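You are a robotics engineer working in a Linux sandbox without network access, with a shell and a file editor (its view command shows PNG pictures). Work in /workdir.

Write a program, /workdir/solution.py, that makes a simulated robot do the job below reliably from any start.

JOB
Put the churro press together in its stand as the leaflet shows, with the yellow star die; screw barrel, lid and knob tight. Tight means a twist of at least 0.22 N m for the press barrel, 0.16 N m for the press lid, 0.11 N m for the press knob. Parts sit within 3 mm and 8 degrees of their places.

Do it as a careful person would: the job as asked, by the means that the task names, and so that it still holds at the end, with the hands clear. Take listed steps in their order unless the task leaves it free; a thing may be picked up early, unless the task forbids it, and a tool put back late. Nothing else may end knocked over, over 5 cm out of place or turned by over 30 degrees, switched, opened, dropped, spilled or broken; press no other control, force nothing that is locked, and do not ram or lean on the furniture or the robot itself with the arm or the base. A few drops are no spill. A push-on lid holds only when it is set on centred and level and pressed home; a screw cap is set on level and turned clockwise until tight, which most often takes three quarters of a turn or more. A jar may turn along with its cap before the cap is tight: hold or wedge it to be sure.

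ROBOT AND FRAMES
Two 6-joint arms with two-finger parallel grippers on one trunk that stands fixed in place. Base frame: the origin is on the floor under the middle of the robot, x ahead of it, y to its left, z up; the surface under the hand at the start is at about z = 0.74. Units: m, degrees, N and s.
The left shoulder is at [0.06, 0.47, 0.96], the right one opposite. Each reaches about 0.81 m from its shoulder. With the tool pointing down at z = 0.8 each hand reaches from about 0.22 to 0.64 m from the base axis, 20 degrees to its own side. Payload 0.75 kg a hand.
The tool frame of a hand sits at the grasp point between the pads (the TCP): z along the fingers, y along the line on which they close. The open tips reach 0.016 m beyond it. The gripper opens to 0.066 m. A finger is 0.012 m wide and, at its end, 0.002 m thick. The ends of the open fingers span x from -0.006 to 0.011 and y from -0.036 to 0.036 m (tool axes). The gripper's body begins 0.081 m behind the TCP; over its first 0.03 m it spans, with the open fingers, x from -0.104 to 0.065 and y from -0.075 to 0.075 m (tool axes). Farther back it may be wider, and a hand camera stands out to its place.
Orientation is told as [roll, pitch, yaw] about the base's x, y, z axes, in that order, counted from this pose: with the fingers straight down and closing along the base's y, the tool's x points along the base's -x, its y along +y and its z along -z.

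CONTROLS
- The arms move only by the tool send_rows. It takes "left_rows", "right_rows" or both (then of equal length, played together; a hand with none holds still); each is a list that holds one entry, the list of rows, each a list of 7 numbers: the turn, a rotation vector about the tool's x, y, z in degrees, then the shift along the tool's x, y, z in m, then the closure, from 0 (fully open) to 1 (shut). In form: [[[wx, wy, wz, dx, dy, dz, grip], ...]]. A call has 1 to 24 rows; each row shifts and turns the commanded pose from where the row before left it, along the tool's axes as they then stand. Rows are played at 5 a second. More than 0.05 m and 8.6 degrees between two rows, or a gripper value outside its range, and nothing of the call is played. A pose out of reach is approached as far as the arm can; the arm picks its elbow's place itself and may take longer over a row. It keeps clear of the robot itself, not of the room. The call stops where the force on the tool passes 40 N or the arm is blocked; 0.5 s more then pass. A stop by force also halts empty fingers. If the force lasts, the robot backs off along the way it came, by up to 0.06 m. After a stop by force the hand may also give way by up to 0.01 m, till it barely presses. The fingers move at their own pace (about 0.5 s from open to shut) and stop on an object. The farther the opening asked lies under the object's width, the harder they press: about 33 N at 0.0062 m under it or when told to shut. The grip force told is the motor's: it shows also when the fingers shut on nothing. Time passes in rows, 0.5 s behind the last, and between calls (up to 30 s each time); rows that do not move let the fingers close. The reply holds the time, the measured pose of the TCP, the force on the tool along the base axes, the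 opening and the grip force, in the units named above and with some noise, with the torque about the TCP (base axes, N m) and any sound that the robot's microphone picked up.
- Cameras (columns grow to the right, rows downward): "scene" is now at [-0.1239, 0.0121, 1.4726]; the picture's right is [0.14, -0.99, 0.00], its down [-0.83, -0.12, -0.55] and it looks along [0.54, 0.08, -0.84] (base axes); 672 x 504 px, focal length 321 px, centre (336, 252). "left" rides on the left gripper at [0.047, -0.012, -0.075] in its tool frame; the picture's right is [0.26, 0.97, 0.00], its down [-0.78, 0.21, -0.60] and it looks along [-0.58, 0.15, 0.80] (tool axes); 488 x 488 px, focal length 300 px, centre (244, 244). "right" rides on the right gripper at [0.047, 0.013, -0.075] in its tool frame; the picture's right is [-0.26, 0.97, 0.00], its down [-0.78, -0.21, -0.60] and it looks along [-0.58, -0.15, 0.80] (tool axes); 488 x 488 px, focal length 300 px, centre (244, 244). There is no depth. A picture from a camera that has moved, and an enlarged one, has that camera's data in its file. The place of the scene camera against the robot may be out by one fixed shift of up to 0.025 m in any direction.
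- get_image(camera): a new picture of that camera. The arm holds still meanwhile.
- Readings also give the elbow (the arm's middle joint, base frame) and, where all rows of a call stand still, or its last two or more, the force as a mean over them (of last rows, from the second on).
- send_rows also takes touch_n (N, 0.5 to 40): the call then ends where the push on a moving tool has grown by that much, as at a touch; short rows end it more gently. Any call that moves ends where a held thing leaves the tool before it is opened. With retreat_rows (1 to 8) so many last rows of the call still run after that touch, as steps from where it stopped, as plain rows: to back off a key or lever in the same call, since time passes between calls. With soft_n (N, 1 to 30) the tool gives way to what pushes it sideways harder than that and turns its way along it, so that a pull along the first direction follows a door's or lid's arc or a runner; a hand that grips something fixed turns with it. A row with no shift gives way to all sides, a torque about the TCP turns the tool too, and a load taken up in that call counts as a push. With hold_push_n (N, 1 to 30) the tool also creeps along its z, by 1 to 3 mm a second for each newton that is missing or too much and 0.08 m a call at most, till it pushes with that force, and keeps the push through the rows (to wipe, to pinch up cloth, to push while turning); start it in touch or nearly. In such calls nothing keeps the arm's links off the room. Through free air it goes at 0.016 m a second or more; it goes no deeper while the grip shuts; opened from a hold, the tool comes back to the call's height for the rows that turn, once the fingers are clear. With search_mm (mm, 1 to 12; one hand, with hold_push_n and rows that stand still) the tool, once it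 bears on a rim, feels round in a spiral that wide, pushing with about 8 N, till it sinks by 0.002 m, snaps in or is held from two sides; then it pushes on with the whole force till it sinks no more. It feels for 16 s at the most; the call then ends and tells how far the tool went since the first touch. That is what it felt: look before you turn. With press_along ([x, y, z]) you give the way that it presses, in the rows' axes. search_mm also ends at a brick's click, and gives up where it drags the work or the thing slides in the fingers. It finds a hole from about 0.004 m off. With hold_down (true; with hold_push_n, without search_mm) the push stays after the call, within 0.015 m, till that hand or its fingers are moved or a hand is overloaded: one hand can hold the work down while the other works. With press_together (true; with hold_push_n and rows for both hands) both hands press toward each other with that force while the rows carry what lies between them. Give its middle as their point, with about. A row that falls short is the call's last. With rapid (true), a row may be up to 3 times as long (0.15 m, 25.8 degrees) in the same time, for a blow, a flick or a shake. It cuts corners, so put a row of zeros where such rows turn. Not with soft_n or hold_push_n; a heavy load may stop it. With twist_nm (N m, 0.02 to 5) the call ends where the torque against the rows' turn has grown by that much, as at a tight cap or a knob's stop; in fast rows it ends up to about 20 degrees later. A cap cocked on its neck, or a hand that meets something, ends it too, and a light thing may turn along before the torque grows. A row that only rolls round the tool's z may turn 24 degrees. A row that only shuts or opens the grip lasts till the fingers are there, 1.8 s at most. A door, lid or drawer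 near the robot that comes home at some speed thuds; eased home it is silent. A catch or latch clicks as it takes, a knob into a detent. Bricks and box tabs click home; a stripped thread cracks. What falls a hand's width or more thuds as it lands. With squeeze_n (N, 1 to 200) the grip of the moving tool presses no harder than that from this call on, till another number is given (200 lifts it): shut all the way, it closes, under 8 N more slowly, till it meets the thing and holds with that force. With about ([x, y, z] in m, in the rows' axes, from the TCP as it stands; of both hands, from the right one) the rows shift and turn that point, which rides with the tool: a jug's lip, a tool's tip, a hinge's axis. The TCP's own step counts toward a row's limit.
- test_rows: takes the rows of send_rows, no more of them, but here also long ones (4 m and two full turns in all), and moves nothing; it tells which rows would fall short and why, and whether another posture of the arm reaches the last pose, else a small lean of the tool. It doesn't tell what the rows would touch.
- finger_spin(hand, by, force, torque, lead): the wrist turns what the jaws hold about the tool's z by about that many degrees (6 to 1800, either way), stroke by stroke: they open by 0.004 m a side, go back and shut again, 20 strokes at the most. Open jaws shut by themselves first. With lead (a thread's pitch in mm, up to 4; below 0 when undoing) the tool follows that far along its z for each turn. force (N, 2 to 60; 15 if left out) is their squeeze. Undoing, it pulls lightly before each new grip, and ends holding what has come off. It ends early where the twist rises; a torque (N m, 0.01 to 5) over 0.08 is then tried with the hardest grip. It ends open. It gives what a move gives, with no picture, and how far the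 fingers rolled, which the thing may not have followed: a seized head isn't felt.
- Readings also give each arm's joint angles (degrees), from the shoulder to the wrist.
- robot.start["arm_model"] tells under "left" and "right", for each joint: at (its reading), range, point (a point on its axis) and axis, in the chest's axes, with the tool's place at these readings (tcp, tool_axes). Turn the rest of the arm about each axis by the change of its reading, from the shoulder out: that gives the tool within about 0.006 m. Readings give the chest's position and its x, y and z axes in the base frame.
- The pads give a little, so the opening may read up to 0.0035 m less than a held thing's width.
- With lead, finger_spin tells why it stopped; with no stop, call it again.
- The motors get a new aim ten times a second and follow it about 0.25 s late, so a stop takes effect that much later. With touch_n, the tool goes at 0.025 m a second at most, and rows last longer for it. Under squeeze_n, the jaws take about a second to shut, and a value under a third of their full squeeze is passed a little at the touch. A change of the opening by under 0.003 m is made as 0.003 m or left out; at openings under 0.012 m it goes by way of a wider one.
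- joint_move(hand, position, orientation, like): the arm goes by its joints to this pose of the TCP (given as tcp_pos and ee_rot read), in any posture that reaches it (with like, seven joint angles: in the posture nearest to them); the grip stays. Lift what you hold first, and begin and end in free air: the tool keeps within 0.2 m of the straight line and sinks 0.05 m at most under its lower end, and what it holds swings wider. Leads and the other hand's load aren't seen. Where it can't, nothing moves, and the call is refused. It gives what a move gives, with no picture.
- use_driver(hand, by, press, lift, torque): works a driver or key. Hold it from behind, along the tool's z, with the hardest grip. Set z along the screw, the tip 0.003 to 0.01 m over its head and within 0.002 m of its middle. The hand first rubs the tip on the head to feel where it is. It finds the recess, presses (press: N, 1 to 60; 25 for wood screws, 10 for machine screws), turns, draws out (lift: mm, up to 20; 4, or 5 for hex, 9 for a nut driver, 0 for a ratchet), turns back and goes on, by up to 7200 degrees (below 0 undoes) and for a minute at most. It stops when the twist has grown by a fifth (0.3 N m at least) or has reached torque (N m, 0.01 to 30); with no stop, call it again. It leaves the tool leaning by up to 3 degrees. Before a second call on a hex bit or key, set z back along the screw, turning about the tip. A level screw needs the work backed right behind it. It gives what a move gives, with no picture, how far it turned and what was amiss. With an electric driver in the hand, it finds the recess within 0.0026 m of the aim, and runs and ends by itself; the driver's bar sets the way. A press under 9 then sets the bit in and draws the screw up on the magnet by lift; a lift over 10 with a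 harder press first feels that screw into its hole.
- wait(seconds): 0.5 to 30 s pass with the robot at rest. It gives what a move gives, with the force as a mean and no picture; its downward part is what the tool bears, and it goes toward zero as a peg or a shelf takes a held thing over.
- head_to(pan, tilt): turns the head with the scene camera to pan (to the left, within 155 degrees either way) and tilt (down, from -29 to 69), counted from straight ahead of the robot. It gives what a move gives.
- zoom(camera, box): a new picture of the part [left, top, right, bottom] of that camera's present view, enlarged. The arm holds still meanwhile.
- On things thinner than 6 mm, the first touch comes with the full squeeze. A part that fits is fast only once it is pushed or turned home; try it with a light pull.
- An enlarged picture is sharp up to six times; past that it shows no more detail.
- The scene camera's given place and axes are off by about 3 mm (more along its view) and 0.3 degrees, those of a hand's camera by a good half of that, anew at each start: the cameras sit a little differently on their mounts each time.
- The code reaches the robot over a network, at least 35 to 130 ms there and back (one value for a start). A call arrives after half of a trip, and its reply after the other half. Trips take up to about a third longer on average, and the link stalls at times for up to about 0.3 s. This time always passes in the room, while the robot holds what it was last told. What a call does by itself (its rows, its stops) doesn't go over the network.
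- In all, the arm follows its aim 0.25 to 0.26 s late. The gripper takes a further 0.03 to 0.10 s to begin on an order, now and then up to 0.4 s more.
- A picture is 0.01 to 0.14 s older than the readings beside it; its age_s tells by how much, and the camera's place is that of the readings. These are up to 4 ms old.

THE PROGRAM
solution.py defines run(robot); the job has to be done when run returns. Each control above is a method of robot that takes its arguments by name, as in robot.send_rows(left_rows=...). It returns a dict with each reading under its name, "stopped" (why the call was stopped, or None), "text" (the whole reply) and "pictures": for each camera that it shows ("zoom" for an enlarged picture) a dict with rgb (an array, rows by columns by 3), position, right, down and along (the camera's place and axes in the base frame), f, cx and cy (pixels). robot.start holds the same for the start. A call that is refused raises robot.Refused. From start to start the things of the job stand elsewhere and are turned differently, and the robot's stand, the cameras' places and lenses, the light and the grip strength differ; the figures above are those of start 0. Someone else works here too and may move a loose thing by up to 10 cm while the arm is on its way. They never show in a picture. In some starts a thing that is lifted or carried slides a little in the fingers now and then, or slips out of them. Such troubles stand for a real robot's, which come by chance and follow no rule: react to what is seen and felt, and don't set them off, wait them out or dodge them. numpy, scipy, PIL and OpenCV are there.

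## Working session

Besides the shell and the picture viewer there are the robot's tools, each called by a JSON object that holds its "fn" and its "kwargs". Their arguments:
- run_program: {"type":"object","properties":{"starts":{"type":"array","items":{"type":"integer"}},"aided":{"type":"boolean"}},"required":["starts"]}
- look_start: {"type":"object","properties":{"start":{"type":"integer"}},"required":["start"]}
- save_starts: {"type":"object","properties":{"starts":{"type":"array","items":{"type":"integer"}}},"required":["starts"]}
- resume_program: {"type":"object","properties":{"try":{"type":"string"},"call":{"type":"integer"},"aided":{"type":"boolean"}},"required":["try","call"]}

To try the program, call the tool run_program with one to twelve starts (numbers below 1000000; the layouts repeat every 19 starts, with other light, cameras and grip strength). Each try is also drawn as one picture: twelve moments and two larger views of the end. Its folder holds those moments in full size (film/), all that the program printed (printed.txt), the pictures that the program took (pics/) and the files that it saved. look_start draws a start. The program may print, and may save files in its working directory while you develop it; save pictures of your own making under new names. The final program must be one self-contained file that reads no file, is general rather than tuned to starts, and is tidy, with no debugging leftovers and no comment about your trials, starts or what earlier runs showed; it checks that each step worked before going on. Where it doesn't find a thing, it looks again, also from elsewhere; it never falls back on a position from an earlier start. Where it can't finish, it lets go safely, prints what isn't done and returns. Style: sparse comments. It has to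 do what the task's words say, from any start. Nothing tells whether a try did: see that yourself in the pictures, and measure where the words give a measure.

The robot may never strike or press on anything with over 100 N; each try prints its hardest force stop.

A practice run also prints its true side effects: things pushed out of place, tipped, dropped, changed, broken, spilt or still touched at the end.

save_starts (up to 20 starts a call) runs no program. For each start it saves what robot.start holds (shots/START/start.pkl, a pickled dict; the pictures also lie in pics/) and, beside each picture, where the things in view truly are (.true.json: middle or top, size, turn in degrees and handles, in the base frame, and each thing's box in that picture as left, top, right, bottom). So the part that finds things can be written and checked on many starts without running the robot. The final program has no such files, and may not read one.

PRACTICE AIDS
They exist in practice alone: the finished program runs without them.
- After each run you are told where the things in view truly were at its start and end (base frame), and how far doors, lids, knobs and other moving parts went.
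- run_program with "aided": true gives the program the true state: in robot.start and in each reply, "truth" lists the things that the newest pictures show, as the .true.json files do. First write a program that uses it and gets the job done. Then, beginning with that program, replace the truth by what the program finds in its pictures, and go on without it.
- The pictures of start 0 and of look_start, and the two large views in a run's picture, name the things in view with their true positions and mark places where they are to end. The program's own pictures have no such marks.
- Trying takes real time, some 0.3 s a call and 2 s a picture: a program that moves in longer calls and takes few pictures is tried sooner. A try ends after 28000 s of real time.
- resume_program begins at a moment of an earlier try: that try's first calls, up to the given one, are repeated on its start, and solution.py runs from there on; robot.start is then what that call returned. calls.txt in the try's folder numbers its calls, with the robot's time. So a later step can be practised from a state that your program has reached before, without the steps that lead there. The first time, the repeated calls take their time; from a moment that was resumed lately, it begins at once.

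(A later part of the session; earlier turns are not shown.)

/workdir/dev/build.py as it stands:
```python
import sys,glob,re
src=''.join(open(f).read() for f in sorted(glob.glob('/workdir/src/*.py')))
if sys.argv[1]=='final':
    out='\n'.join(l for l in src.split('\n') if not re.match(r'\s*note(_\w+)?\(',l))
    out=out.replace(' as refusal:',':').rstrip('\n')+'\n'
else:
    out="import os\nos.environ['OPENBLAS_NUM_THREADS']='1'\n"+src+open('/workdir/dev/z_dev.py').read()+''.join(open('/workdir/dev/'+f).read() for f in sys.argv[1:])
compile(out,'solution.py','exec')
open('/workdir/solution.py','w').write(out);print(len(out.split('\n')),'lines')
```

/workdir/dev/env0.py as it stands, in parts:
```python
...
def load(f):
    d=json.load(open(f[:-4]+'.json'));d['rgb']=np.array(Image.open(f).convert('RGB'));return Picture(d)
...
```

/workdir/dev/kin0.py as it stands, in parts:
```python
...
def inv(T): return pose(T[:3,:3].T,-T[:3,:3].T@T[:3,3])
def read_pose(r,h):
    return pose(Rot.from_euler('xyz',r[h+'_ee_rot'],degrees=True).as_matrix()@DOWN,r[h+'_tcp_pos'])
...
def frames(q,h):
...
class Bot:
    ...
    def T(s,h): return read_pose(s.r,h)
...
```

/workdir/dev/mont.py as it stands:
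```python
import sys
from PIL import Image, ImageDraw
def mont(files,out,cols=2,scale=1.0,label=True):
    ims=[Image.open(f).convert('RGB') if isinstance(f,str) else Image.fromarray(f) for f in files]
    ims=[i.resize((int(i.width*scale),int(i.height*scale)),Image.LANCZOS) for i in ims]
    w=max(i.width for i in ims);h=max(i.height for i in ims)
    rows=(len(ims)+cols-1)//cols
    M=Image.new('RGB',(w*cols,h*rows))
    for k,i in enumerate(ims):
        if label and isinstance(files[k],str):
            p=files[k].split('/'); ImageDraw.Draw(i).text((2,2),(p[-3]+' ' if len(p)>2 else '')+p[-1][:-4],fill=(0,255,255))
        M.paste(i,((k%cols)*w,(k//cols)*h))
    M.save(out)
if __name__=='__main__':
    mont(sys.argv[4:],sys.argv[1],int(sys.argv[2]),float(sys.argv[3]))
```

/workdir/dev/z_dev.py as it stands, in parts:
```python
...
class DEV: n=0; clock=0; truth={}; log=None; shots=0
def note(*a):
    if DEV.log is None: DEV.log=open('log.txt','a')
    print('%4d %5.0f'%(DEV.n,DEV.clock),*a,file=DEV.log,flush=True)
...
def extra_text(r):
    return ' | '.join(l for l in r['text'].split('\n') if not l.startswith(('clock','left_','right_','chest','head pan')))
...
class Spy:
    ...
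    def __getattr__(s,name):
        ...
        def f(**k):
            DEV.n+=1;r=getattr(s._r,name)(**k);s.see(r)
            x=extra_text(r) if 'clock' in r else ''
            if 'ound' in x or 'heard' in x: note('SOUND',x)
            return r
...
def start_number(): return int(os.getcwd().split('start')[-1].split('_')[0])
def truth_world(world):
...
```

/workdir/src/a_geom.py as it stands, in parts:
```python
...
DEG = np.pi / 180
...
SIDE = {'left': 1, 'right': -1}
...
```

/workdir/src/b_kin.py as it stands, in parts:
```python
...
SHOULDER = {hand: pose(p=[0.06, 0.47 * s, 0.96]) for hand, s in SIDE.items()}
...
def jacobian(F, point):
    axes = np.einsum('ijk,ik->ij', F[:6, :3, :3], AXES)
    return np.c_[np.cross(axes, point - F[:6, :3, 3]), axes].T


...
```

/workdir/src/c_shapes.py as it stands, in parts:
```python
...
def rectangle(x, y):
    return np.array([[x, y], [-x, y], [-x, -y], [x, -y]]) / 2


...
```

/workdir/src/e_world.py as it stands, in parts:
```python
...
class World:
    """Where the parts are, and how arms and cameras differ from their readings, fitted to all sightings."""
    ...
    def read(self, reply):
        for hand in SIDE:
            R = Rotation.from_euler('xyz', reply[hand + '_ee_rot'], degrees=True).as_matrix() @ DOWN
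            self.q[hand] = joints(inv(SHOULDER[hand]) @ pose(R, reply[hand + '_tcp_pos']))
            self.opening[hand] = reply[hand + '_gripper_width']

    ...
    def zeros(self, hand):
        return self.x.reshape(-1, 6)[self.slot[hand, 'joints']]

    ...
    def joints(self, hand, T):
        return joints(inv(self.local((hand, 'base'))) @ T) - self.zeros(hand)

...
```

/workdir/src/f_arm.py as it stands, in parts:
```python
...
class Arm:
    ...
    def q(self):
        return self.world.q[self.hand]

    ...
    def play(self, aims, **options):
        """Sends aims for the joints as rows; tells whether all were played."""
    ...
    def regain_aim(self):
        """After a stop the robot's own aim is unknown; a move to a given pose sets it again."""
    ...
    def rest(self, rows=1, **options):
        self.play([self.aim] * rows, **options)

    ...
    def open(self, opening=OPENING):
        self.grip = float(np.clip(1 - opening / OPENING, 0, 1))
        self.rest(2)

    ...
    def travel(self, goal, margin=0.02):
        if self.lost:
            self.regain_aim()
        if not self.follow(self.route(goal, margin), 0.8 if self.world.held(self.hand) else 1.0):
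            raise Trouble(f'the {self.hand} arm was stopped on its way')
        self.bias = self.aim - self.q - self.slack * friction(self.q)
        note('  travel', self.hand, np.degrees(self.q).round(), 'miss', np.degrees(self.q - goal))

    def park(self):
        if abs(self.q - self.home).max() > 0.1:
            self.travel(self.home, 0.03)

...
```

```bash
cd /workdir && cut -c1-170 runs/010_start10/log.txt | grep -v travel; grep -A16 "HOVER ring" runs/010_start5/log.txt | cut -c1-170
```

```text
   6     9   see stand  scene score 0.96 share 1.00 chi   2.1 [-8.04  5.68 14.82  0.12 -0.14  0.40] (333.0 152.7 754.8 lean 0.2 yaw -69)
   7     9   see ring   scene score 0.96 share 1.00 chi   0.3 [-3.19  0.10  1.20 -0.09  0.11  0.22] (379.8 320.1 747.2 lean 0.1 yaw -90)
   8     9   see die    scene score 0.97 share 1.00 chi   0.3 [ 0.44  1.62 -2.68 -0.02  0.03 -0.00] (293.4 381.6 746.3 lean 0.0 yaw -90)
   9     9   see seal   scene score 0.97 share 1.00 chi   0.1 [-1.40 -0.00  0.31 -0.01 -0.00  0.01] (381.6 430.0 754.3 lean 0.0 yaw -90)
  10     9   see barrel scene score 0.25 share 0.78 chi   6.9 [-3.52 -1.35 -1.73  1.19  3.96 -0.08] (313.5 -10.4 701.3 lean 4.1 yaw 172)
  11     9   see piston scene score 0.81 share 0.71 chi   1.6 [-1.24  0.45  7.52 -0.23 -0.53 -0.02] (206.8 -119.5 747.5 lean 0.6 yaw -11)
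  12     9   see lid    scene score 0.95 share 1.00 chi   0.7 [-1.95  0.76  3.70  0.23  0.36 -0.02] (381.0 -99.2 749.7 lean 0.4 yaw -90)
  13     9   see bar    scene score 0.93 share 0.75 chi   0.8 [ 1.17 -0.78 -1.25 -1.06 -0.13 -0.36] (227.2 17.2 738.8 lean 1.1 yaw -89)
  14     9   see knob   scene score 0.80 share 0.72 chi   1.9 [ 2.81 -0.32 -1.47 -0.65 -1.82  0.04] (422.8 -216.3 744.0 lean 1.9 yaw 155)
  17    16   see lid    left  score 0.85 share 0.81 chi   1.7 [-5.44  1.10 -12.43  1.13 -2.14 -0.49] (376.1 -98.3 736.2 lean 2.3 yaw -90)
  20    24   see seal   left  score 0.98 share 1.00 chi   0.5 [ 1.07 -2.11  2.82 -0.44 -0.25  0.02] (383.1 427.7 756.7 lean 0.4 yaw -90)
  22    29   see bar    left  score 0.87 share 1.00 chi   3.3 [ 3.61  3.05  4.69  0.58 -0.95  0.28] (230.4 20.2 743.4 lean 1.0 yaw -89)
  24    34   see die    left  score 0.96 share 1.00 chi   1.2 [-3.55 -0.81  0.65 -0.23  0.30  0.06] (290.1 379.8 747.6 lean 0.4 yaw -90)
  26    39   see ring   left  score 0.95 share 1.00 chi   1.9 [ 2.12  0.36 -0.84 -0.03 -0.47  0.10] (383.7 319.6 746.1 lean 0.3 yaw -90)
  28    42   see bar    left  score 0.87 share 0.90 chi   3.5 [-0.37  0.97  0.52  0.67  0.10  0.14] (225.7 17.9 740.3 lean 0.4 yaw -89)
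  31    49   see stand  left  score 0.94 share 0.97 chi   0.8 [ 0.56  0.49 -0.66  0.00  0.08  0.07] (341.1 147.1 739.3 lean 0.1 yaw -69)
  34    56   see die    left  score 0.97 share 1.00 chi   0.2 [ 0.11  0.08 -0.17  0.18 -0.01  0.00] (292.5 379.7 748.5 lean 0.1 yaw -90)
  36    60   see seal   left  score 0.97 share 1.00 chi   1.4 [ 0.05  0.09  0.71 -0.14  0.11  0.01] (382.5 430.1 754.4 lean 0.2 yaw -90)
  38    63   see ring   left  score 0.95 share 1.00 chi   0.8 [ 0.13 -0.11 -0.32 -0.10 -0.04 -0.06] (382.6 319.6 745.7 lean 0.1 yaw -90)
  39    67 CAL [ 0.8  -0.06  0.36 -2.26 -0.46 -1.36] [-0.18  1.08  1.05 -0.08 -0.02  0.00] [-0.90 -0.37 -1.07 -0.05  0.08  0.06] 2.72911252
  39    67 PICK ring clear 13.6 leeway 0.31250197144489883 [-25.91  23.47 118.77   2.33  37.91   6.04] TRUE ring @39 [0.383, 0.32, 0.758] yaw -90.0 tilt 0 z [0.746, 0.77]
  42    71   see ring   left  score 0.89 share 1.00 chi   0.8 [ 0.01  0.17  0.16 -0.01  0.17  0.02] (382.6 319.9 746.0 lean 0.1 yaw -90)
  48    78   settle 3 [ 0.28  0.09  0.70  0.14  0.01  0.33] bias [-0.07 -0.4   0.22  0.06 -0.06 -0.49]
  49    79     lower [ 0.27 -0.27 -3.20  0.05  0.07  0.32] pushed 0.0 [-1.0, -0.6, 4.9]
  50    79     lower [ 0.07 -0.61 -1.80 -0.05  0.11 -0.08] pushed 0.2 [-0.2, -0.7, 5.1]
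  51    80     lower [-0.36 -0.57  0.40 -0.09  0.25 -0.39] pushed 0.0 [2.0, 0.9, 5.6]
  52    82 closed ring 58.0 19.4 [-0.65  0.65  0.47  0.23  0.40 -0.50]
  54    84   see ring   left  score 0.92 share 0.96 chi   0.1 [-0.07 -0.27  0.21 -0.24 -0.19  0.14] (382.3 320.6 786.9 lean 0.4 yaw -91)
  54    84 lifted ring 58.0 in hand [-0.48 -0.82  0.66 -0.21 -0.01 -0.37] TRUE ring @54 [0.383, 0.321, 0.799] yaw -91.0 tilt 0 z [0.787, 0.811]
  54    84 HOVER ring [-49.97  24.72  98.45   2.38  56.87  20.48]
  56    87   see stand  scene score 0.92 share 0.63 chi   0.2 [ 0.10  0.02 -0.32  0.04 -0.00  0.01] (341.1 146.7 739.7 lean 0.0 yaw -69)
  57    87   see ring   scene score 0.85 share 0.22 chi   3.5 [-0.35  0.00  0.42 -0.10 -1.24  0.12] (341.4 148.4 812.6 lean 1.8 yaw -129)
  58    87   see stand  left  score 0.94 share 0.47 chi   2.7 [-0.15 -0.34  0.05 -0.19  0.11 -0.10] (340.9 146.3 740.0 lean 0.2 yaw -69)
  59    87   see ring   left  score 0.91 share 0.96 chi   0.5 [-0.01  0.06  0.14  0.16  0.04 -0.01] (341.6 148.5 812.1 lean 0.9 yaw -129)
  68    95   settle 8 [ 0.09  0.50  1.92  0.10 -0.01 -0.22] bias [-0.08 -0.61 -0.14 -0.92 -0.12  0.8 ]
  69    96     lower [ 0.44  0.08 -15.29  0.05 -0.13  0.18] pushed 0.0 [-2.0, 2.7, 3.2]
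  70    97     lower [ 0.22  0.57 -14.39  0.05 -0.12  0.27] pushed 0.3 [-0.7, 1.0, 4.3]
  71    97     lower [-0.24  0.62 -12.59  0.01 -0.03  0.27] pushed 0.0 [-1.3, 0.9, 3.6]
  72    98     lower [-0.83  1.18 -12.78  0.16  0.13 -0.04] pushed 1.5 [1.6, -2.9, 6.0]
  73    99     lower [-0.24  0.16 -10.59  0.15  0.14 -0.05] pushed 0.1 [1.2, -3.2, 4.4]
  74   100     lower [-0.25  0.05 -9.59  0.15  0.14 -0.06] pushed 0.4 [1.3, -3.5, 4.6]
  75   100     lower [ 0.13 -0.17 -7.90  0.14  0.15 -0.07] pushed 0.0 [2.4, -3.3, 4.4]
  76   101     lower [ 0.02 -0.18 -6.90  0.14  0.15 -0.07] pushed 0.2 [2.3, -3.2, 4.5]
  77   102     lower [ 0.59 -0.87 -4.01 -0.02 -0.01 -0.08] pushed 0.0 [-4.8, 2.8, 2.6]
  78   103     lower [-0.22 -0.32 -3.31  0.13  0.16  0.01] pushed 0.6 [1.7, -2.6, 5.7]
  79   103     lower [-0.26 -0.35 -2.90  0.10  0.25  0.01] pushed 1.6 [-0.7, 0.4, 9.0]
  80   104     lower [-0.46  0.02 -2.82  0.23  0.20  0.21] pushed 2.9 [3.3, -3.0, 10.2]
  81   105     lower [-0.49  0.16 -2.82  0.33  0.24  0.20] pushed 4.4 [1.2, -1.3, 11.9]
  82   106     lower [-0.59  0.26 -2.82  0.33  0.24  0.20] pushed 5.9 [-2.5, 4.7, 13.8]
  82   106 left 2.820130898810169
  87   111   see ring   left  score 0.89 share 0.90 chi   0.0 [-0.10  0.06 -0.08  0.19  0.17 -0.01] (341.5 146.4 779.7 lean 0.2 yaw -129)
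  87   111 PLACED ring [ 0.36  0.38 39.72  0.09 -0.14 -60.21] TRUE ring @87 [0.342, 0.147, 0.792] yaw -129.0 tilt 0 z [0.78, 0.804] TRUE stand @87 [0.341, 0.147, 0.765] y
  87   111 PICK die clear 16.6 leeway 0.13310046536519637 [-22.1   10.67 141.97   2.01  27.63  -4.67] TRUE die @87 [0.293, 0.38, 0.758] yaw -90.0 tilt 0 z [0.749, 0.767]
  90   115   see die    left  score 0.96 share 1.00 chi   0.4 [ 0.16  0.06 -0.11  0.05 -0.06 -0.00] (292.7 379.7 748.6 lean 0.1 yaw -90)
  95   121   settle 2 [-0.07  0.17 -0.27  0.09 -0.04 -0.29] bias [-0.11  0.09  0.13  0.07 -0.26 -0.03]
  96   122     lower [-0.33 -0.55 -4.17 -0.06  0.23  0.20] pushed 0.0 [4.5, 0.3, 6.7]
  97   123     lower [ 0.88  0.39 -1.99 -0.11  0.13  0.09] pushed 0.0 [1.8, 0.6, 6.2]
  98   124     lower [ 0.87  0.04  0.37  0.20 -0.17 -0.22] pushed 0.0 [-2.9, -1.0, 6.1]
  99   126 closed die 39.1 18.2 [ 0.55 -0.21  1.07  0.13 -0.04 -0.32]
 101   128   see die    left  score 0.96 share 0.71 chi   0.3 [ 0.54 -0.05 -0.01  0.24  0.24  0.00] (295.9 378.4 791.4 lean 0.5 yaw -91)
 101   128 lifted die 39.1 in hand [ 0.23  1.06  1.08 -0.21  0.36 -0.32] TRUE die @101 [0.296, 0.379, 0.801] yaw -91.0 tilt 1 z [0.792, 0.81]
 101   128 HOVER die [-49.71  24.06  98.85   1.88  57.07   6.11]
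 103   132   see stand  scene score 0.94 share 0.58 chi   0.0 [ 0.09  0.05 -0.13  0.01 -0.03 -0.00] (341.1 146.6 739.9 lean 0.0 yaw -69)
 104   132   see die    scene score 0.76 share 0.35 chi   3.8 [ 0.34 -0.44  0.22  0.11 -0.51 -0.00] (341.8 149.2 815.9 lean 0.8 yaw -129)
 105   132   see stand  left  score 0.94 share 0.38 chi   3.9 [-0.20  0.09 -0.14 -0.21 -0.08 -0.03] (340.8 146.7 739.9 lean 0.2 yaw -69)
 106   132   see die    left  score 0.88 share 0.71 chi   1.3 [-0.11  0.18  0.25  0.00 -0.20 -0.00] (341.5 149.6 815.9 lean 0.6 yaw -129)
 114   139   settle 7 [-0.08  0.24 -0.97  0.24 -0.05 -0.16] bias [-0.03 -0.64  0.03 -0.77  0.13  0.49]
 115   140     lower [-0.62  0.48 -9.18  0.33  0.01 -0.07] pushed 1.4 [10.0, -12.8, -5.0]
 116   140     lower [-0.03 -0.74 -7.88  0.32  0.01 -0.18] pushed 1.2 [10.5, -12.2, -5.2]
 117   141     lower [-0.50 -1.03 -6.94  0.28  0.60  0.20] pushed 1.5 [11.7, -11.9, -5.2]
 118   142     lower [ 0.52 -0.23 -7.07  0.47  0.49 -0.10] pushed 3.0 [6.1, -5.9, -6.3]
 119   143     lower [ 0.52 -0.24 -7.07  0.46  0.49 -0.20] pushed 4.5 [5.8, -6.4, -4.9]
 120   144     lower [ 0.21  0.20 -4.80  0.86  0.79 -0.23] pushed 3.0 [10.6, -12.0, -4.2]
 121   144     lower [-0.08  0.66 -4.62  1.03  0.90 -0.24] pushed 4.3 [10.3, -11.1, -3.6]
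 122   145     lower [ 0.28  0.59 -4.12  1.11  0.96 -0.25] pushed 5.1 [10.1, -10.5, -3.5]
 122   145 left 4.12455360387376
 127   150   see die    left  score 0.99 share 0.31 chi   0.9 [ 2.00  0.64  0.02  1.13 -0.28  0.04] (342.7 146.7 773.0 lean 1.2 yaw -128)
 127   150 PLACED die [ 0.57  1.57 33.09  1.26  0.03 -59.72] TRUE die @127 [0.342, 0.147, 0.783] yaw -129.0 tilt 0 z [0.774, 0.792] TRUE stand @127 [0.341, 0.147, 0.765] 
 127   150 PICK seal clear 9.6 leeway 0.24038093911903086 [ -4.76  20.31 126.23   2.47  33.77  -2.74] TRUE seal @127 [0.383, 0.43, 0.756] yaw -90.0 tilt 0 z [0.754, 0.758
 130   155   see seal   left  score 0.96 share 1.00 chi   2.9 [ 0.31 -0.09  0.25 -0.13 -0.06  0.00] (382.2 429.7 754.2 lean 0.1 yaw -90)
 136   163   settle 3 [ 0.08  0.07  1.12  0.08  0.22  0.05] bias [-0.   -0.23 -0.13  0.91  0.32 -1.07]
 137   164     lower [ 0.18 -0.05 -3.88  0.07  0.22  0.04] pushed 0.7 [-1.8, -0.9, 4.6]
 138   165     lower [ 0.21 -0.28 -1.99  0.06  0.12  0.04] pushed 0.2 [-0.7, -1.5, 5.3]
 139   165     lower [ 0.97 -0.31  1.20  0.04 -0.09 -0.37] pushed 0.0 [-5.4, 1.0, 5.7]
 140   168 closed seal 2.5999999999999996 8.2 [ 0.47  0.02  1.21 -0.16  0.01 -0.27]
 142   170   see seal   left  score 0.95 share 0.58 chi  13.1 [-3.70  0.43  0.03  0.26 -0.13 -0.00] (380.0 429.4 796.5 lean 0.2 yaw -90)
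 142   170 lifted seal 2.5999999999999996 in hand [-0.41 -3.11  1.15  0.17  0.01 -0.27] TRUE seal @142 [0.381, 0.43, 0.798] yaw -102.0 tilt 0 z [0.796, 0.8]
 142   170 HOVER seal [-47.36  24.71  98.31   2.21  57.35  -6.7 ]
 144   174   see stand  scene score 0.96 share 0.60 chi   0.2 [ 0.25  0.02 -0.34 -0.05 -0.02 -0.05] (340.7 146.5 739.7 lean 0.1 yaw -69)
 145   174   see seal   scene score 0.89 share 0.83 chi   0.9 [-0.04 -0.06  0.48  0.16  0.14  0.00] (341.8 148.3 825.1 lean 0.9 yaw -128)
 146   174   see stand  left  score 0.93 share 0.38 chi   0.9 [-0.14  0.08 -0.03 -0.03  0.01  0.05] (340.3 146.6 740.0 lean 0.0 yaw -69)
 147   174   see seal   left  score 0.93 share 0.57 chi   0.5 [-0.12  0.08  0.03 -0.06  0.37  0.01] (341.8 148.5 824.8 lean 0.9 yaw -128)
 148   176   settle 0 [-0.30 -0.17 -0.41 -0.06  0.21  0.23] bias [-0.02 -0.66  0.19 -0.52  0.02  0.3 ]
 149   177     lower [ 0.33 -0.99 -5.52 -0.13  0.14  0.23] pushed 0.1 [1.6, -2.1, 6.0]
 150   177     lower [ 0.53 -1.12 -3.13 -0.20  0.07  0.22] pushed 0.0 [0.8, 1.0, 4.8]
 151   178     lower [-0.45  0.15 -1.94  0.26  0.47  0.19] pushed 0.0 [2.3, -1.3, 5.4]
 152   179     lower [-0.33  0.16 -1.55  0.18  0.38 -0.30] pushed 1.0 [-4.6, 7.5, 5.5]
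 153   180     lower [-0.29  0.42 -1.59  0.33  0.40 -0.01] pushed 2.5 [2.5, -1.8, 6.9]
 154   180     lower [-0.29  0.42 -1.59  0.33  0.40 -0.01] pushed 4.0 [-3.9, 6.2, 8.0]
 155   181     lower [-0.39  0.42 -1.49  0.33  0.40 -0.01] pushed 5.4 [-2.3, 4.4, 11.8]
 155   181 left 1.4886541104586204
 160   186   see seal   left  score 0.93 share 0.72 chi   0.9 [ 0.61  1.57  1.20  0.22  0.45  0.01] (341.4 147.7 792.0 lean 0.1 yaw -129)
 160   186 PLACED seal [-0.68  1.35 51.93  0.02 -0.14 -59.98] TRUE seal @160 [0.342, 0.148, 0.794] yaw -140.0 tilt 0 z [0.792, 0.796] TRUE stand @160 [0.341, 0.147, 0.765
  60    92 HOVER ring [-38.92  21.26 104.4   -0.99  55.73  -8.92]
  61    95   travel left [-39.  22. 105.  -1.  55.  -9.] miss [-0.06  0.32  0.21  0.31 -0.4  -0.36]
  62    95   see stand  scene score 0.92 share 0.64 chi   0.5 [-0.27 -0.01  0.29  0.11  0.05  0.19] (374.1 209.9 740.3 lean 0.1 yaw -86)
  63    95   see ring   scene score 0.91 share 0.47 chi   1.3 [-0.66 -0.53  0.68  0.13  0.10  0.08] (373.6 210.3 813.1 lean 0.4 yaw 154)
  64    95   see stand  left  score 0.89 share 0.48 chi   0.8 [-0.06  0.01  0.02 -0.12  0.02 -0.16] (374.4 210.0 740.0 lean 0.1 yaw -86)
  65    95   see ring   left  score 0.89 share 0.96 chi   0.2 [-0.07  0.05  0.14  0.03  0.05 -0.04] (374.3 210.8 812.4 lean 0.4 yaw 154)
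  75   104   settle 9 [ 0.09 -0.25 -1.16  0.19  0.13  0.17] bias [-0.25 -0.79 -0.17 -0.31  0.03 -0.19]
  76   105     lower [ 0.09 -0.34 -19.76  0.19  0.13  0.17] pushed 1.5 [11.8, -11.3, -6.5]
  77   106     lower [ 0.22 -0.58 -19.75  0.14  0.05 -0.03] pushed 3.0 [2.0, -2.8, -8.2]
  78   107     lower [-1.27  0.78 -19.80  0.40  0.48 -0.13] pushed 4.5 [12.4, -9.8, -4.4]
  79   108     lower [-1.40  0.82 -19.41  0.45  0.56 -0.13] pushed 5.5 [11.6, -8.5, -4.2]
  79   108 left 19.40719141896374
  84   112   see ring   left  score 0.92 share 0.88 chi   0.7 [-1.53  0.81  0.01  0.39  0.54  1.40] (374.3 210.0 779.8 lean 0.1 yaw 156)
  84   112 PLACED ring [-0.00 -0.12 39.79  0.08  0.00 -118.49] TRUE ring @84 [0.373, 0.21, 0.792] yaw 156.0 tilt 0 z [0.78, 0.804] TRUE stand @84 [0.373, 0.21, 0.765] yaw
  84   112 PICK die clear 13.2 leeway 0.22887672034864154 [ 12.88  16.97 130.83  -1.5   33.11 -70.64] TRUE die @84 [0.355, 0.535, 0.755] yaw -2.0 tilt 0 z [0.746, 0.764]
  86   118   travel left [ 13.   9. 129.  -2.  43. -71.] miss [ 0.    0.9  -0.44 -0.79  0.09  0.15]
  87   118   see die    left  score 0.96 share 1.00 chi   3.9 [ 0.28  0.38 -0.50 -0.01 -0.06  0.00] (357.4 534.9 745.4 lean 0.0 yaw -2)
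```

```bash
cd /workdir && cat > dev/lib.py <<'EOF'
import glob,sys,os
sys.path.insert(0,'/workdir/dev')
from mont import mont
for f in sorted(glob.glob('/workdir/src/*.py'))+['/workdir/dev/z_dev.py']: exec(compile(open(f).read(),f,'exec'))
DEV.log=sys.stdout
EOF
python3 - <<'EOF'
s=open('/workdir/dev/z_dev.py').read()
s=s.replace("            x=extra_text(r)","            pickle.dump((DEV.n,name,k,{a:b for a,b in r.items() if a not in('pictures','truth')}),open('calls.pkl','ab'))\n            x=extra_text(r)")
s+='''def load_calls(d):
    f=open(d+'/calls.pkl','rb');L=[]
    while 1:
        try: L.append(pickle.load(f))
        except EOFError: return L
'''
open('/workdir/dev/z_dev.py','w').write(s)
EOF
cat > dev/u1.py <<'EOF'
from lib import *
import kin0
for d in('009_start2',):
    L=[e for e in pickle.load(open('/workdir/runs/%s/log.pkl'%d,'rb')) if e['name']=='send_rows']
    h='left'
    for e in L[::2]:
        r=e['r'];q=joints(inv(SHOULDER[h])@kin0.read_pose(r,h));a=joints(inv(SHOULDER[h])@e['C'][h]);F=frames(q)
        tau=-jacobian(F,F[-1,:3,3]).T@np.r_[r[h+'_wrist_force'],r[h+'_moment']]
        print(e['n'],np.degrees(a),np.degrees(a-q),tau)
EOF
cd dev && python3 u1.py; python3 -c "import matplotlib; print(matplotlib.__version__)"
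```

```text
Traceback (most recent call last):
  File "/workdir/dev/u1.py", line 4, in <module>
    L=[e for e in pickle.load(open('/workdir/runs/%s/log.pkl'%d,'rb')) if e['name']=='send_rows']
                              ~~~~^^^^^^^^^^^^^^^^^^^^^^^^^^^^^^^^^^^
FileNotFoundError: [Errno 2] No such file or directory: '/workdir/runs/009_start2/log.pkl'
Traceback (most recent call last):
  File "<string>", line 1, in <module>
    import matplotlib; print(matplotlib.__version__)
    ^^^^^^^^^^^^^^^^^
ModuleNotFoundError: No module named 'matplotlib'
```

```bash
cd /workdir && cat > dev/x3.py <<'EOF'
def run(robot):
    robot=Spy(robot);world=World();world.read(robot.start);arms={h:Arm(robot,world,h) for h in SIDE};truth_world(world)
    for a in arms.values(): a.park()
    a=arms['left'];s=start_number();out=[]
    q0=np.radians({10:[-50,15,98,0,66,0],18:[-20,5,138,0,36,0],5:[-45,22,62,0,96,0]}[s]);a.travel(q0)
    def rec(tag):
        F=frames(a.q);r=a.reply;out.append((tag,a.aim.copy(),a.q.copy(),-jacobian(F,F[-1,:3,3]).T@np.r_[r['left_wrist_force'],r['left_moment']]))
    for j in range(6):
        st=[.06,.2,.12,.1,.08,.1][j]*DEG
        for sg,n in((1,14),(-1,24),(1,20)):
            for k in range(n): a.play([a.aim+np.eye(6)[j]*sg*st]);rec(j)
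    for k in range(5): a.rest();rec(6)
    a.regain_aim();rec(7);note(a.reply['text'])
    pickle.dump(out,open('out.pkl','wb'))
EOF
python3 dev/build.py x1.py x3.py
```

```text
1035 lines
```

{"fn": "run_program", "kwargs": {"starts": [5,10,18], "aided": true}}

```text
start 5: the program ran to its end; ended at 281 s after 357 calls; force stops 0; side effects: none; picture: runs/011_start5/film.png
truly, at the start (base frame, m): press stand middle [0.373, 0.21, 0.765], turned -86.0 degrees; nozzle ring middle [0.37, 0.362, 0.758], turned 158.0 degrees; star die middle [0.355, 0.535, 0.755], turned -2.0 degrees; sealing ring middle [0.383, 0.48, 0.756], turned -90.0 degrees; press piston middle [0.386, -0.075, 0.844], turned -23.0 degrees; handle bar middle [0.288, -0.01, 0.754], turned -90.0 degrees; press barrel middle [0.339, 0.041, 0.811], turned 171.0 degrees; press lid middle [0.397, -0.224, 0.751], turned 56.0 degrees; press knob middle [0.264, -0.157, 0.759], turned -132.0 degrees; barrel tray middle [0.338, -0.05, 0.749], turned -90.0 degrees; flat die middle [0.293, 0.35, 0.758], turned -90.0 degrees; nozzle tray middle [0.338, 0.43, 0.749], turned -90.0 degrees; round die middle [0.293, 0.51, 0.758], turned -90.0 degrees; churro press leaflet middle [0.635, 0.152, 0.873], turned -94.0 degrees
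truly, at the end (base frame, m): press stand middle [0.373, 0.21, 0.765], turned -86.0 degrees; nozzle ring middle [0.37, 0.362, 0.758], turned 158.0 degrees; star die middle [0.355, 0.535, 0.755], turned -2.0 degrees; sealing ring middle [0.383, 0.48, 0.756], turned -90.0 degrees; press piston middle [0.386, -0.075, 0.844], turned -23.0 degrees; handle bar middle [0.288, -0.01, 0.754], turned -90.0 degrees; press barrel middle [0.339, 0.041, 0.811], turned 171.0 degrees; press lid middle [0.397, -0.224, 0.751], turned 56.0 degrees; press knob middle [0.264, -0.157, 0.759], turned -132.0 degrees; churro press leaflet middle [0.635, 0.152, 0.873], turned -94.0 degrees; barrel tray middle [0.338, -0.05, 0.749], turned -90.0 degrees; flat die middle [0.293, 0.35, 0.758], turned -90.0 degrees; nozzle tray middle [0.338, 0.43, 0.749], turned -90.0 degrees

start 10: the program ran to its end; ended at 280 s after 357 calls; force stops 0; side effects: none; picture: runs/011_start10/film.png
truly, at the start (base frame, m): press stand middle [0.341, 0.147, 0.765], turned -69.0 degrees; nozzle ring middle [0.383, 0.32, 0.758], turned -90.0 degrees; star die middle [0.293, 0.38, 0.758], turned -90.0 degrees; sealing ring middle [0.383, 0.43, 0.756], turned -90.0 degrees; press piston middle [0.208, -0.12, 0.838], turned -11.0 degrees; handle bar middle [0.226, 0.018, 0.748], turned -89.0 degrees; press barrel middle [0.317, -0.009, 0.768], turned 172.0 degrees; press lid middle [0.383, -0.1, 0.757], turned -90.0 degrees; press knob middle [0.42, -0.216, 0.759], turned 155.0 degrees; nozzle tray middle [0.338, 0.38, 0.749], turned -90.0 degrees; flat die middle [0.293, 0.3, 0.758], turned -90.0 degrees; round die middle [0.293, 0.46, 0.758], turned -90.0 degrees; churro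 press leaflet middle [0.638, 0.14, 0.873], turned -90.0 degrees; barrel tray middle [0.338, -0.1, 0.749], turned -90.0 degrees; yellow t-shirt middle [0.591, 0.618, 0.777], its own corners (two of the hem, then the upper outer ends) [[0.588, 0.622, 0.769], [0.597, 0.613, 0.746], [0.612, 0.687, 0.746], [0.602, 0.538, 0.766]], the middle of its top edge [0.653, 0.622, 0.75], 21% lying open; white wash basket middle [0.598, 0.625, 0.78], turned 0.0 degrees
truly, at the end (base frame, m): press stand middle [0.341, 0.147, 0.765], turned -69.0 degrees; nozzle ring middle [0.383, 0.32, 0.758], turned -90.0 degrees; star die middle [0.293, 0.38, 0.758], turned -90.0 degrees; sealing ring middle [0.383, 0.43, 0.756], turned -90.0 degrees; press piston middle [0.208, -0.12, 0.838], turned -11.0 degrees; handle bar middle [0.226, 0.018, 0.748], turned -89.0 degrees; press barrel middle [0.317, -0.009, 0.768], turned 172.0 degrees; press lid middle [0.383, -0.1, 0.757], turned -90.0 degrees; press knob middle [0.42, -0.216, 0.759], turned 155.0 degrees; flat die middle [0.293, 0.3, 0.758], turned -90.0 degrees; nozzle tray middle [0.338, 0.38, 0.749], turned -90.0 degrees; barrel tray middle [0.338, -0.1, 0.749], turned -90.0 degrees; churro press leaflet middle [0.638, 0.14, 0.873], turned -90.0 degrees; round die middle [0.293, 0.46, 0.758], turned -90.0 degrees

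start 18: the program ran to its end; ended at 298 s after 357 calls; force stops 0; side effects: none; picture: runs/011_start18/film.png
truly, at the start (base frame, m): press stand middle [0.367, 0.139, 0.765], turned -20.0 degrees; nozzle ring middle [0.419, 0.36, 0.758], turned -162.0 degrees; star die middle [0.343, 0.38, 0.758], turned -90.0 degrees; sealing ring middle [0.433, 0.43, 0.756], turned -90.0 degrees; press piston middle [0.507, -0.199, 0.838], turned -159.0 degrees; handle bar middle [0.338, -0.06, 0.754], turned -90.0 degrees; press barrel middle [0.431, 0.002, 0.811], turned -146.0 degrees; press lid middle [0.466, -0.284, 0.751], turned 160.0 degrees; press knob middle [0.305, -0.174, 0.759], turned -26.0 degrees; barrel tray middle [0.388, -0.1, 0.749], turned -90.0 degrees; flat die middle [0.343, 0.3, 0.758], turned -90.0 degrees; nozzle tray middle [0.388, 0.38, 0.749], turned -90.0 degrees; round die middle [0.343, 0.46, 0.758], turned -90.0 degrees; churro press leaflet middle [0.687, 0.09, 0.873], turned -100.0 degrees
truly, at the end (base frame, m): press stand middle [0.367, 0.139, 0.765], turned -20.0 degrees; nozzle ring middle [0.419, 0.36, 0.758], turned -162.0 degrees; star die middle [0.343, 0.38, 0.758], turned -90.0 degrees; press piston middle [0.507, -0.199, 0.838], turned -159.0 degrees; handle bar middle [0.338, -0.06, 0.754], turned -90.0 degrees; press barrel middle [0.431, 0.002, 0.811], turned -146.0 degrees; press lid middle [0.466, -0.284, 0.751], turned 160.0 degrees; press knob middle [0.305, -0.174, 0.759], turned -26.0 degrees; round die middle [0.343, 0.46, 0.758], turned -90.0 degrees; flat die middle [0.343, 0.3, 0.758], turned -90.0 degrees; nozzle tray middle [0.388, 0.38, 0.749], turned -90.0 degrees; yellow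 t-shirt middle [0.641, 0.618, 0.777], its own corners (two of the hem, then the upper outer ends) [[0.638, 0.622, 0.769], [0.647, 0.613, 0.746], [0.663, 0.687, 0.746], [0.652, 0.538, 0.766]], the middle of its top edge [0.703, 0.622, 0.75], 21% lying open; white wash basket middle [0.648, 0.625, 0.78], turned 0.0 degrees
```

```bash
cd /workdir; cat > dev/plot.py <<'EOF'
import numpy as np,cv2
COL=[(0,0,0),(220,0,0),(0,0,255),(0,150,0),(200,120,0),(160,0,160)]
def plot(series,title='',W=500,H=250,dots=False):
    im=np.full((H,W,3),255,np.uint8)
    S=[(np.arange(len(s)),np.array(s)) if not isinstance(s,tuple) else tuple(map(np.array,s)) for s in series]
    x0,x1=min(x.min() for x,y in S),max(x.max() for x,y in S);y0,y1=min(y.min() for x,y in S),max(y.max() for x,y in S)
    f=lambda x,y:np.c_[10+(x-x0)/(x1-x0+1e-12)*(W-20),H-10-(y-y0)/(y1-y0+1e-12)*(H-30)].round().astype(np.int32)
    if y0<0<y1: cv2.polylines(im,[f(np.array([x0,x1]),np.zeros(2))],False,(190,190,190))
    if x0<0<x1: cv2.polylines(im,[f(np.zeros(2),np.array([y0,y1]))],False,(190,190,190))
    for (x,y),c in zip(S,COL):
        p=f(x,y)
        if not dots: cv2.polylines(im,[p],False,c,1,cv2.LINE_AA)
        for a in p: cv2.circle(im,tuple(a.tolist()),1 if dots else 2,c,-1)
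    cv2.putText(im,'%s x %.2f..%.2f y %.2f..%.2f'%(title,x0,x1,y0,y1),(4,13),0,.42,(0,0,0),1,cv2.LINE_AA);cv2.rectangle(im,(0,0),(W-1,H-1),(0,0,0))
    return im
EOF
cat > dev/u1.py <<'EOF'
from lib import *
from plot import plot
ims=[]
for j in range(6):
  for s in(5,10,18):
    o=[e for e in pickle.load(open('/workdir/runs/011_start%d/out.pkl'%s,'rb')) if e[0]==j]
    A,Q,T=[np.array([e[k] for e in o]) for k in(1,2,3)]
    K=np.polyfit((A-Q)[:,j]/DEG,T[:,j],1)
    ims.append(plot([(A[:,j]-A[0,j])/DEG,(Q[:,j]-A[0,j])/DEG,(Q[:,j]-A[0,j])/DEG+T[:,j]/K[0]],'s%d J%d K %.2f %.2f'%(s,j+1,*K)))
mont(ims,'/workdir/v/a.png',3)
EOF
cd dev; python3 u1.py; tail -25 ../runs/011_start5/log.txt | cut -c1-200
```

```text
   1     2   travel left [  5. -22. 108.  -1.  94.   5.] miss [ 0.29 -0.04 -0.04 -0.59  0.24  0.45]
   2     7   travel right [ -6. -22. 109.   1.  94.  -6.] miss [-1.35 -0.08  0.44  1.48 -0.1  -1.26]
   3    10   travel left [-45.  23.  61.   1.  96.  -0.] miss [-0.23  1.18 -0.53  0.6   0.15 -0.36]
 357   281 regained [-0.    0.24 -0.01  0.    0.08  0.  ]
 357   281 clock: 281.3
left_tcp_pos: [0.3923, 0.1486, 1.0145]
left_ee_rot: [1.5, 5.6, -44.9]
left_wrist_force: [0.6, 0.1, 4.9]
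left_moment: [-0.02, -0.03, -0.02]
left_gripper_width: 0.0659
left_grip_force: 0.0
left_joint angles: [44.7, 25.3, 0.0, 63.3, -1.5, 97.0, -0.4]
left_elbow: [0.1888, 0.3421, 1.2059]
right_tcp_pos: [0.2985, -0.4904, 1.0777]
right_ee_rot: [1.5, 0.1, 0.0]
right_wrist_force: [9.8, -0.7, 6.2]
right_moment: [-0.11, 0.38, -0.06]
right_gripper_width: 0.0659
right_grip_force: 0.1
right_joint angles: [-6.1, -22.4, 0.0, 109.1, 1.5, 93.6, -6.1]
right_elbow: [0.0011, -0.4641, 1.2599]
chest position: [-0.0, -0.0, 0.9601]
chest axes: [[1.0, 0.0, 0.0], [0.0, 1.0, 0.0], [0.0, 0.0, 1.0]]
head pan, tilt: [20.5, 62.5]
```

View /workdir/v/a.png

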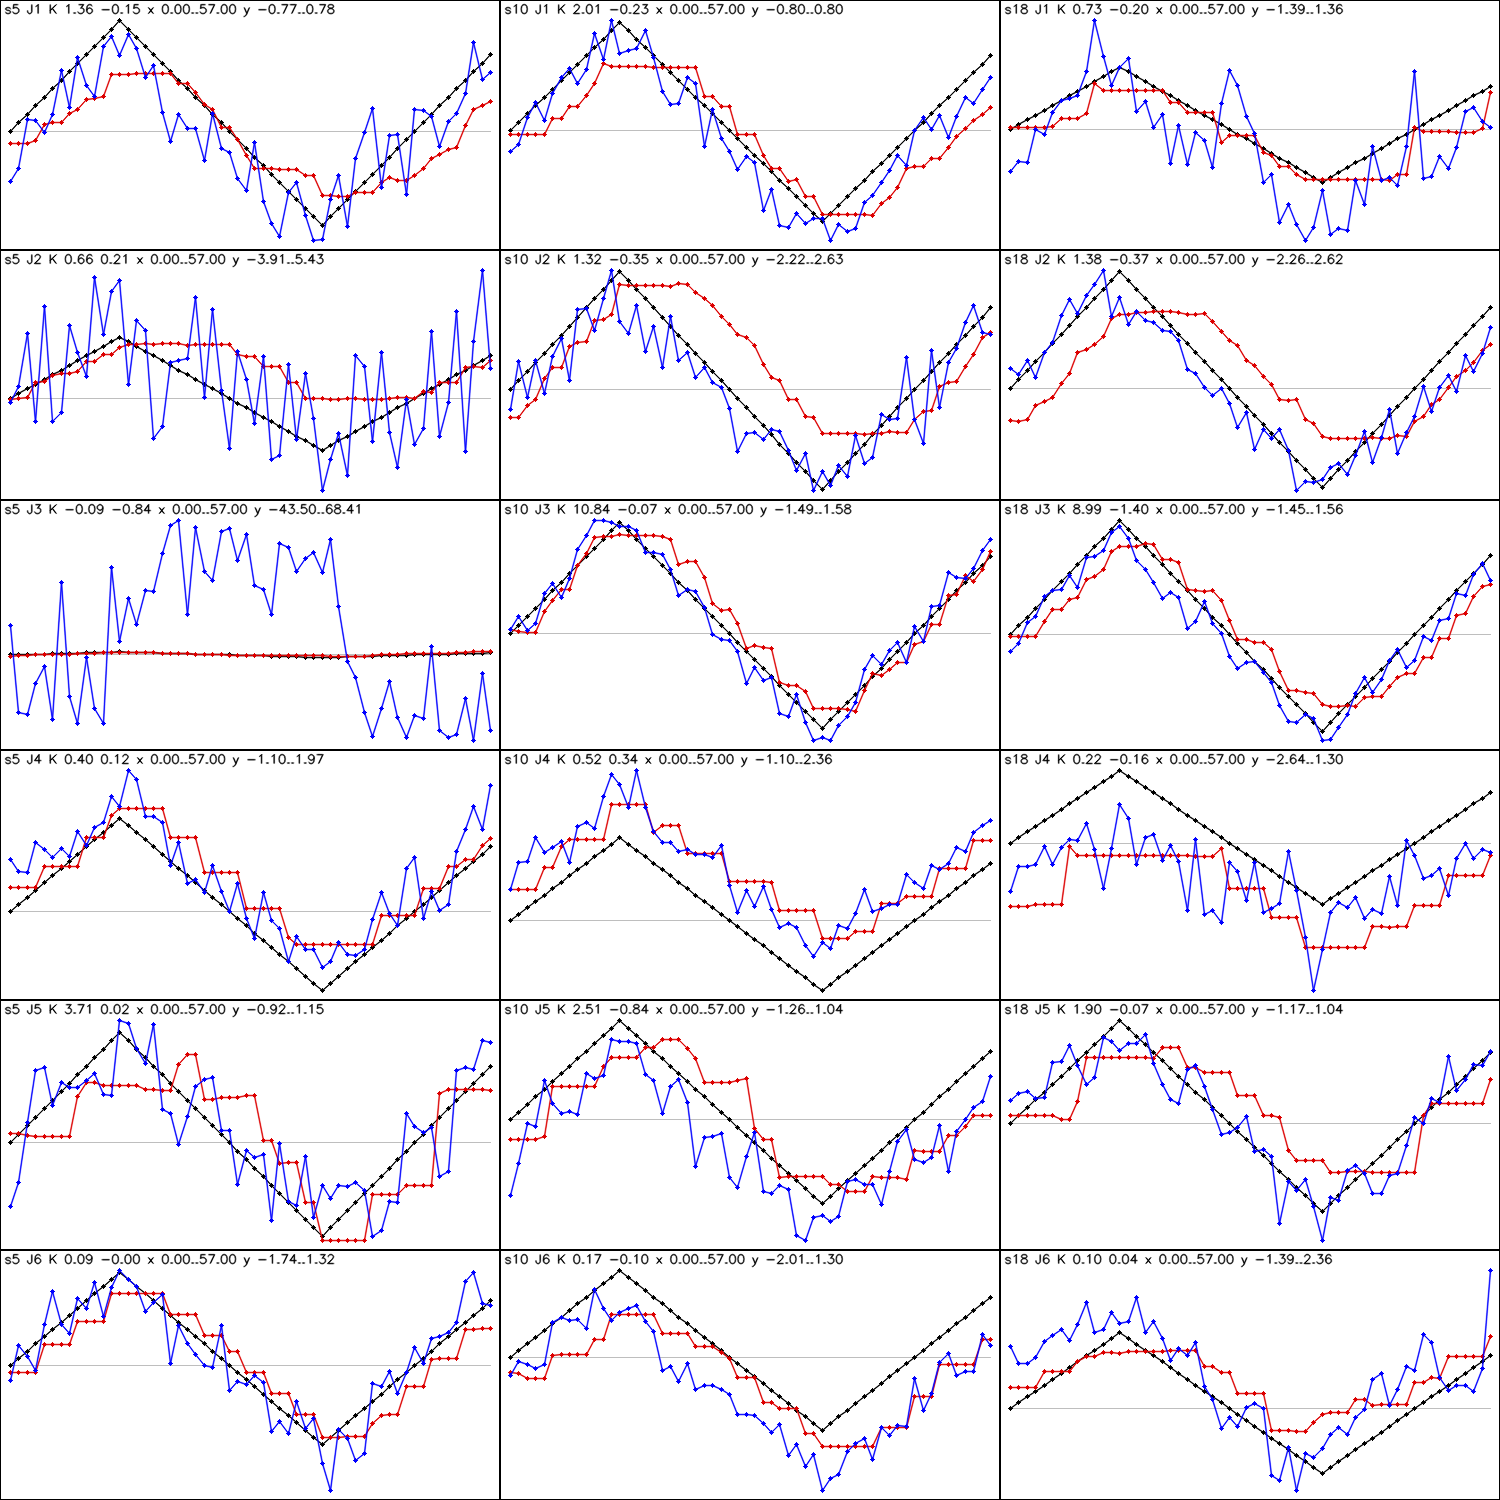

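```bash
cd /workdir && cat > dev/x3.py <<'EOF'
def run(robot):
    robot=Spy(robot);world=World();world.read(robot.start);arms={h:Arm(robot,world,h) for h in SIDE};truth_world(world)
    for a in arms.values(): a.lost=True;a.park()
    a=arms['left'];s=start_number();out=[]
    q0=np.radians({10:[-50,15,98,0,66,0],18:[-20,5,138,0,36,0],5:[-45,22,62,0,96,0]}[s]);a.travel(q0)
    def rec(tag):
        F=frames(a.q);r=a.reply;out.append((tag,a.aim.copy(),a.q.copy(),-jacobian(F,F[-1,:3,3]).T@np.r_[r['left_wrist_force'],r['left_moment']]))
    for j in range(5):
        st=[.06,.2,.12,.1,.08,.1][j]*DEG
        for sg,n in((1,12),(-1,20),(1,16)):
            for k in range(n): t=a.aim+np.eye(6)[j]*sg*st;a.play([t+np.eye(6)[5]*1.2*DEG,t]);rec(j)
    pickle.dump(out,open('out.pkl','wb'))
EOF
python3 dev/build.py x1.py x3.py; sed -i 's/011_start/012_start/; s/for j in range(6)/for j in range(5)/; s|T\[:,j\]/K\[0\]\]|T[:,j]/[2,6,10,1,3][j]]|' dev/u1.py
```

```text
1033 lines
```

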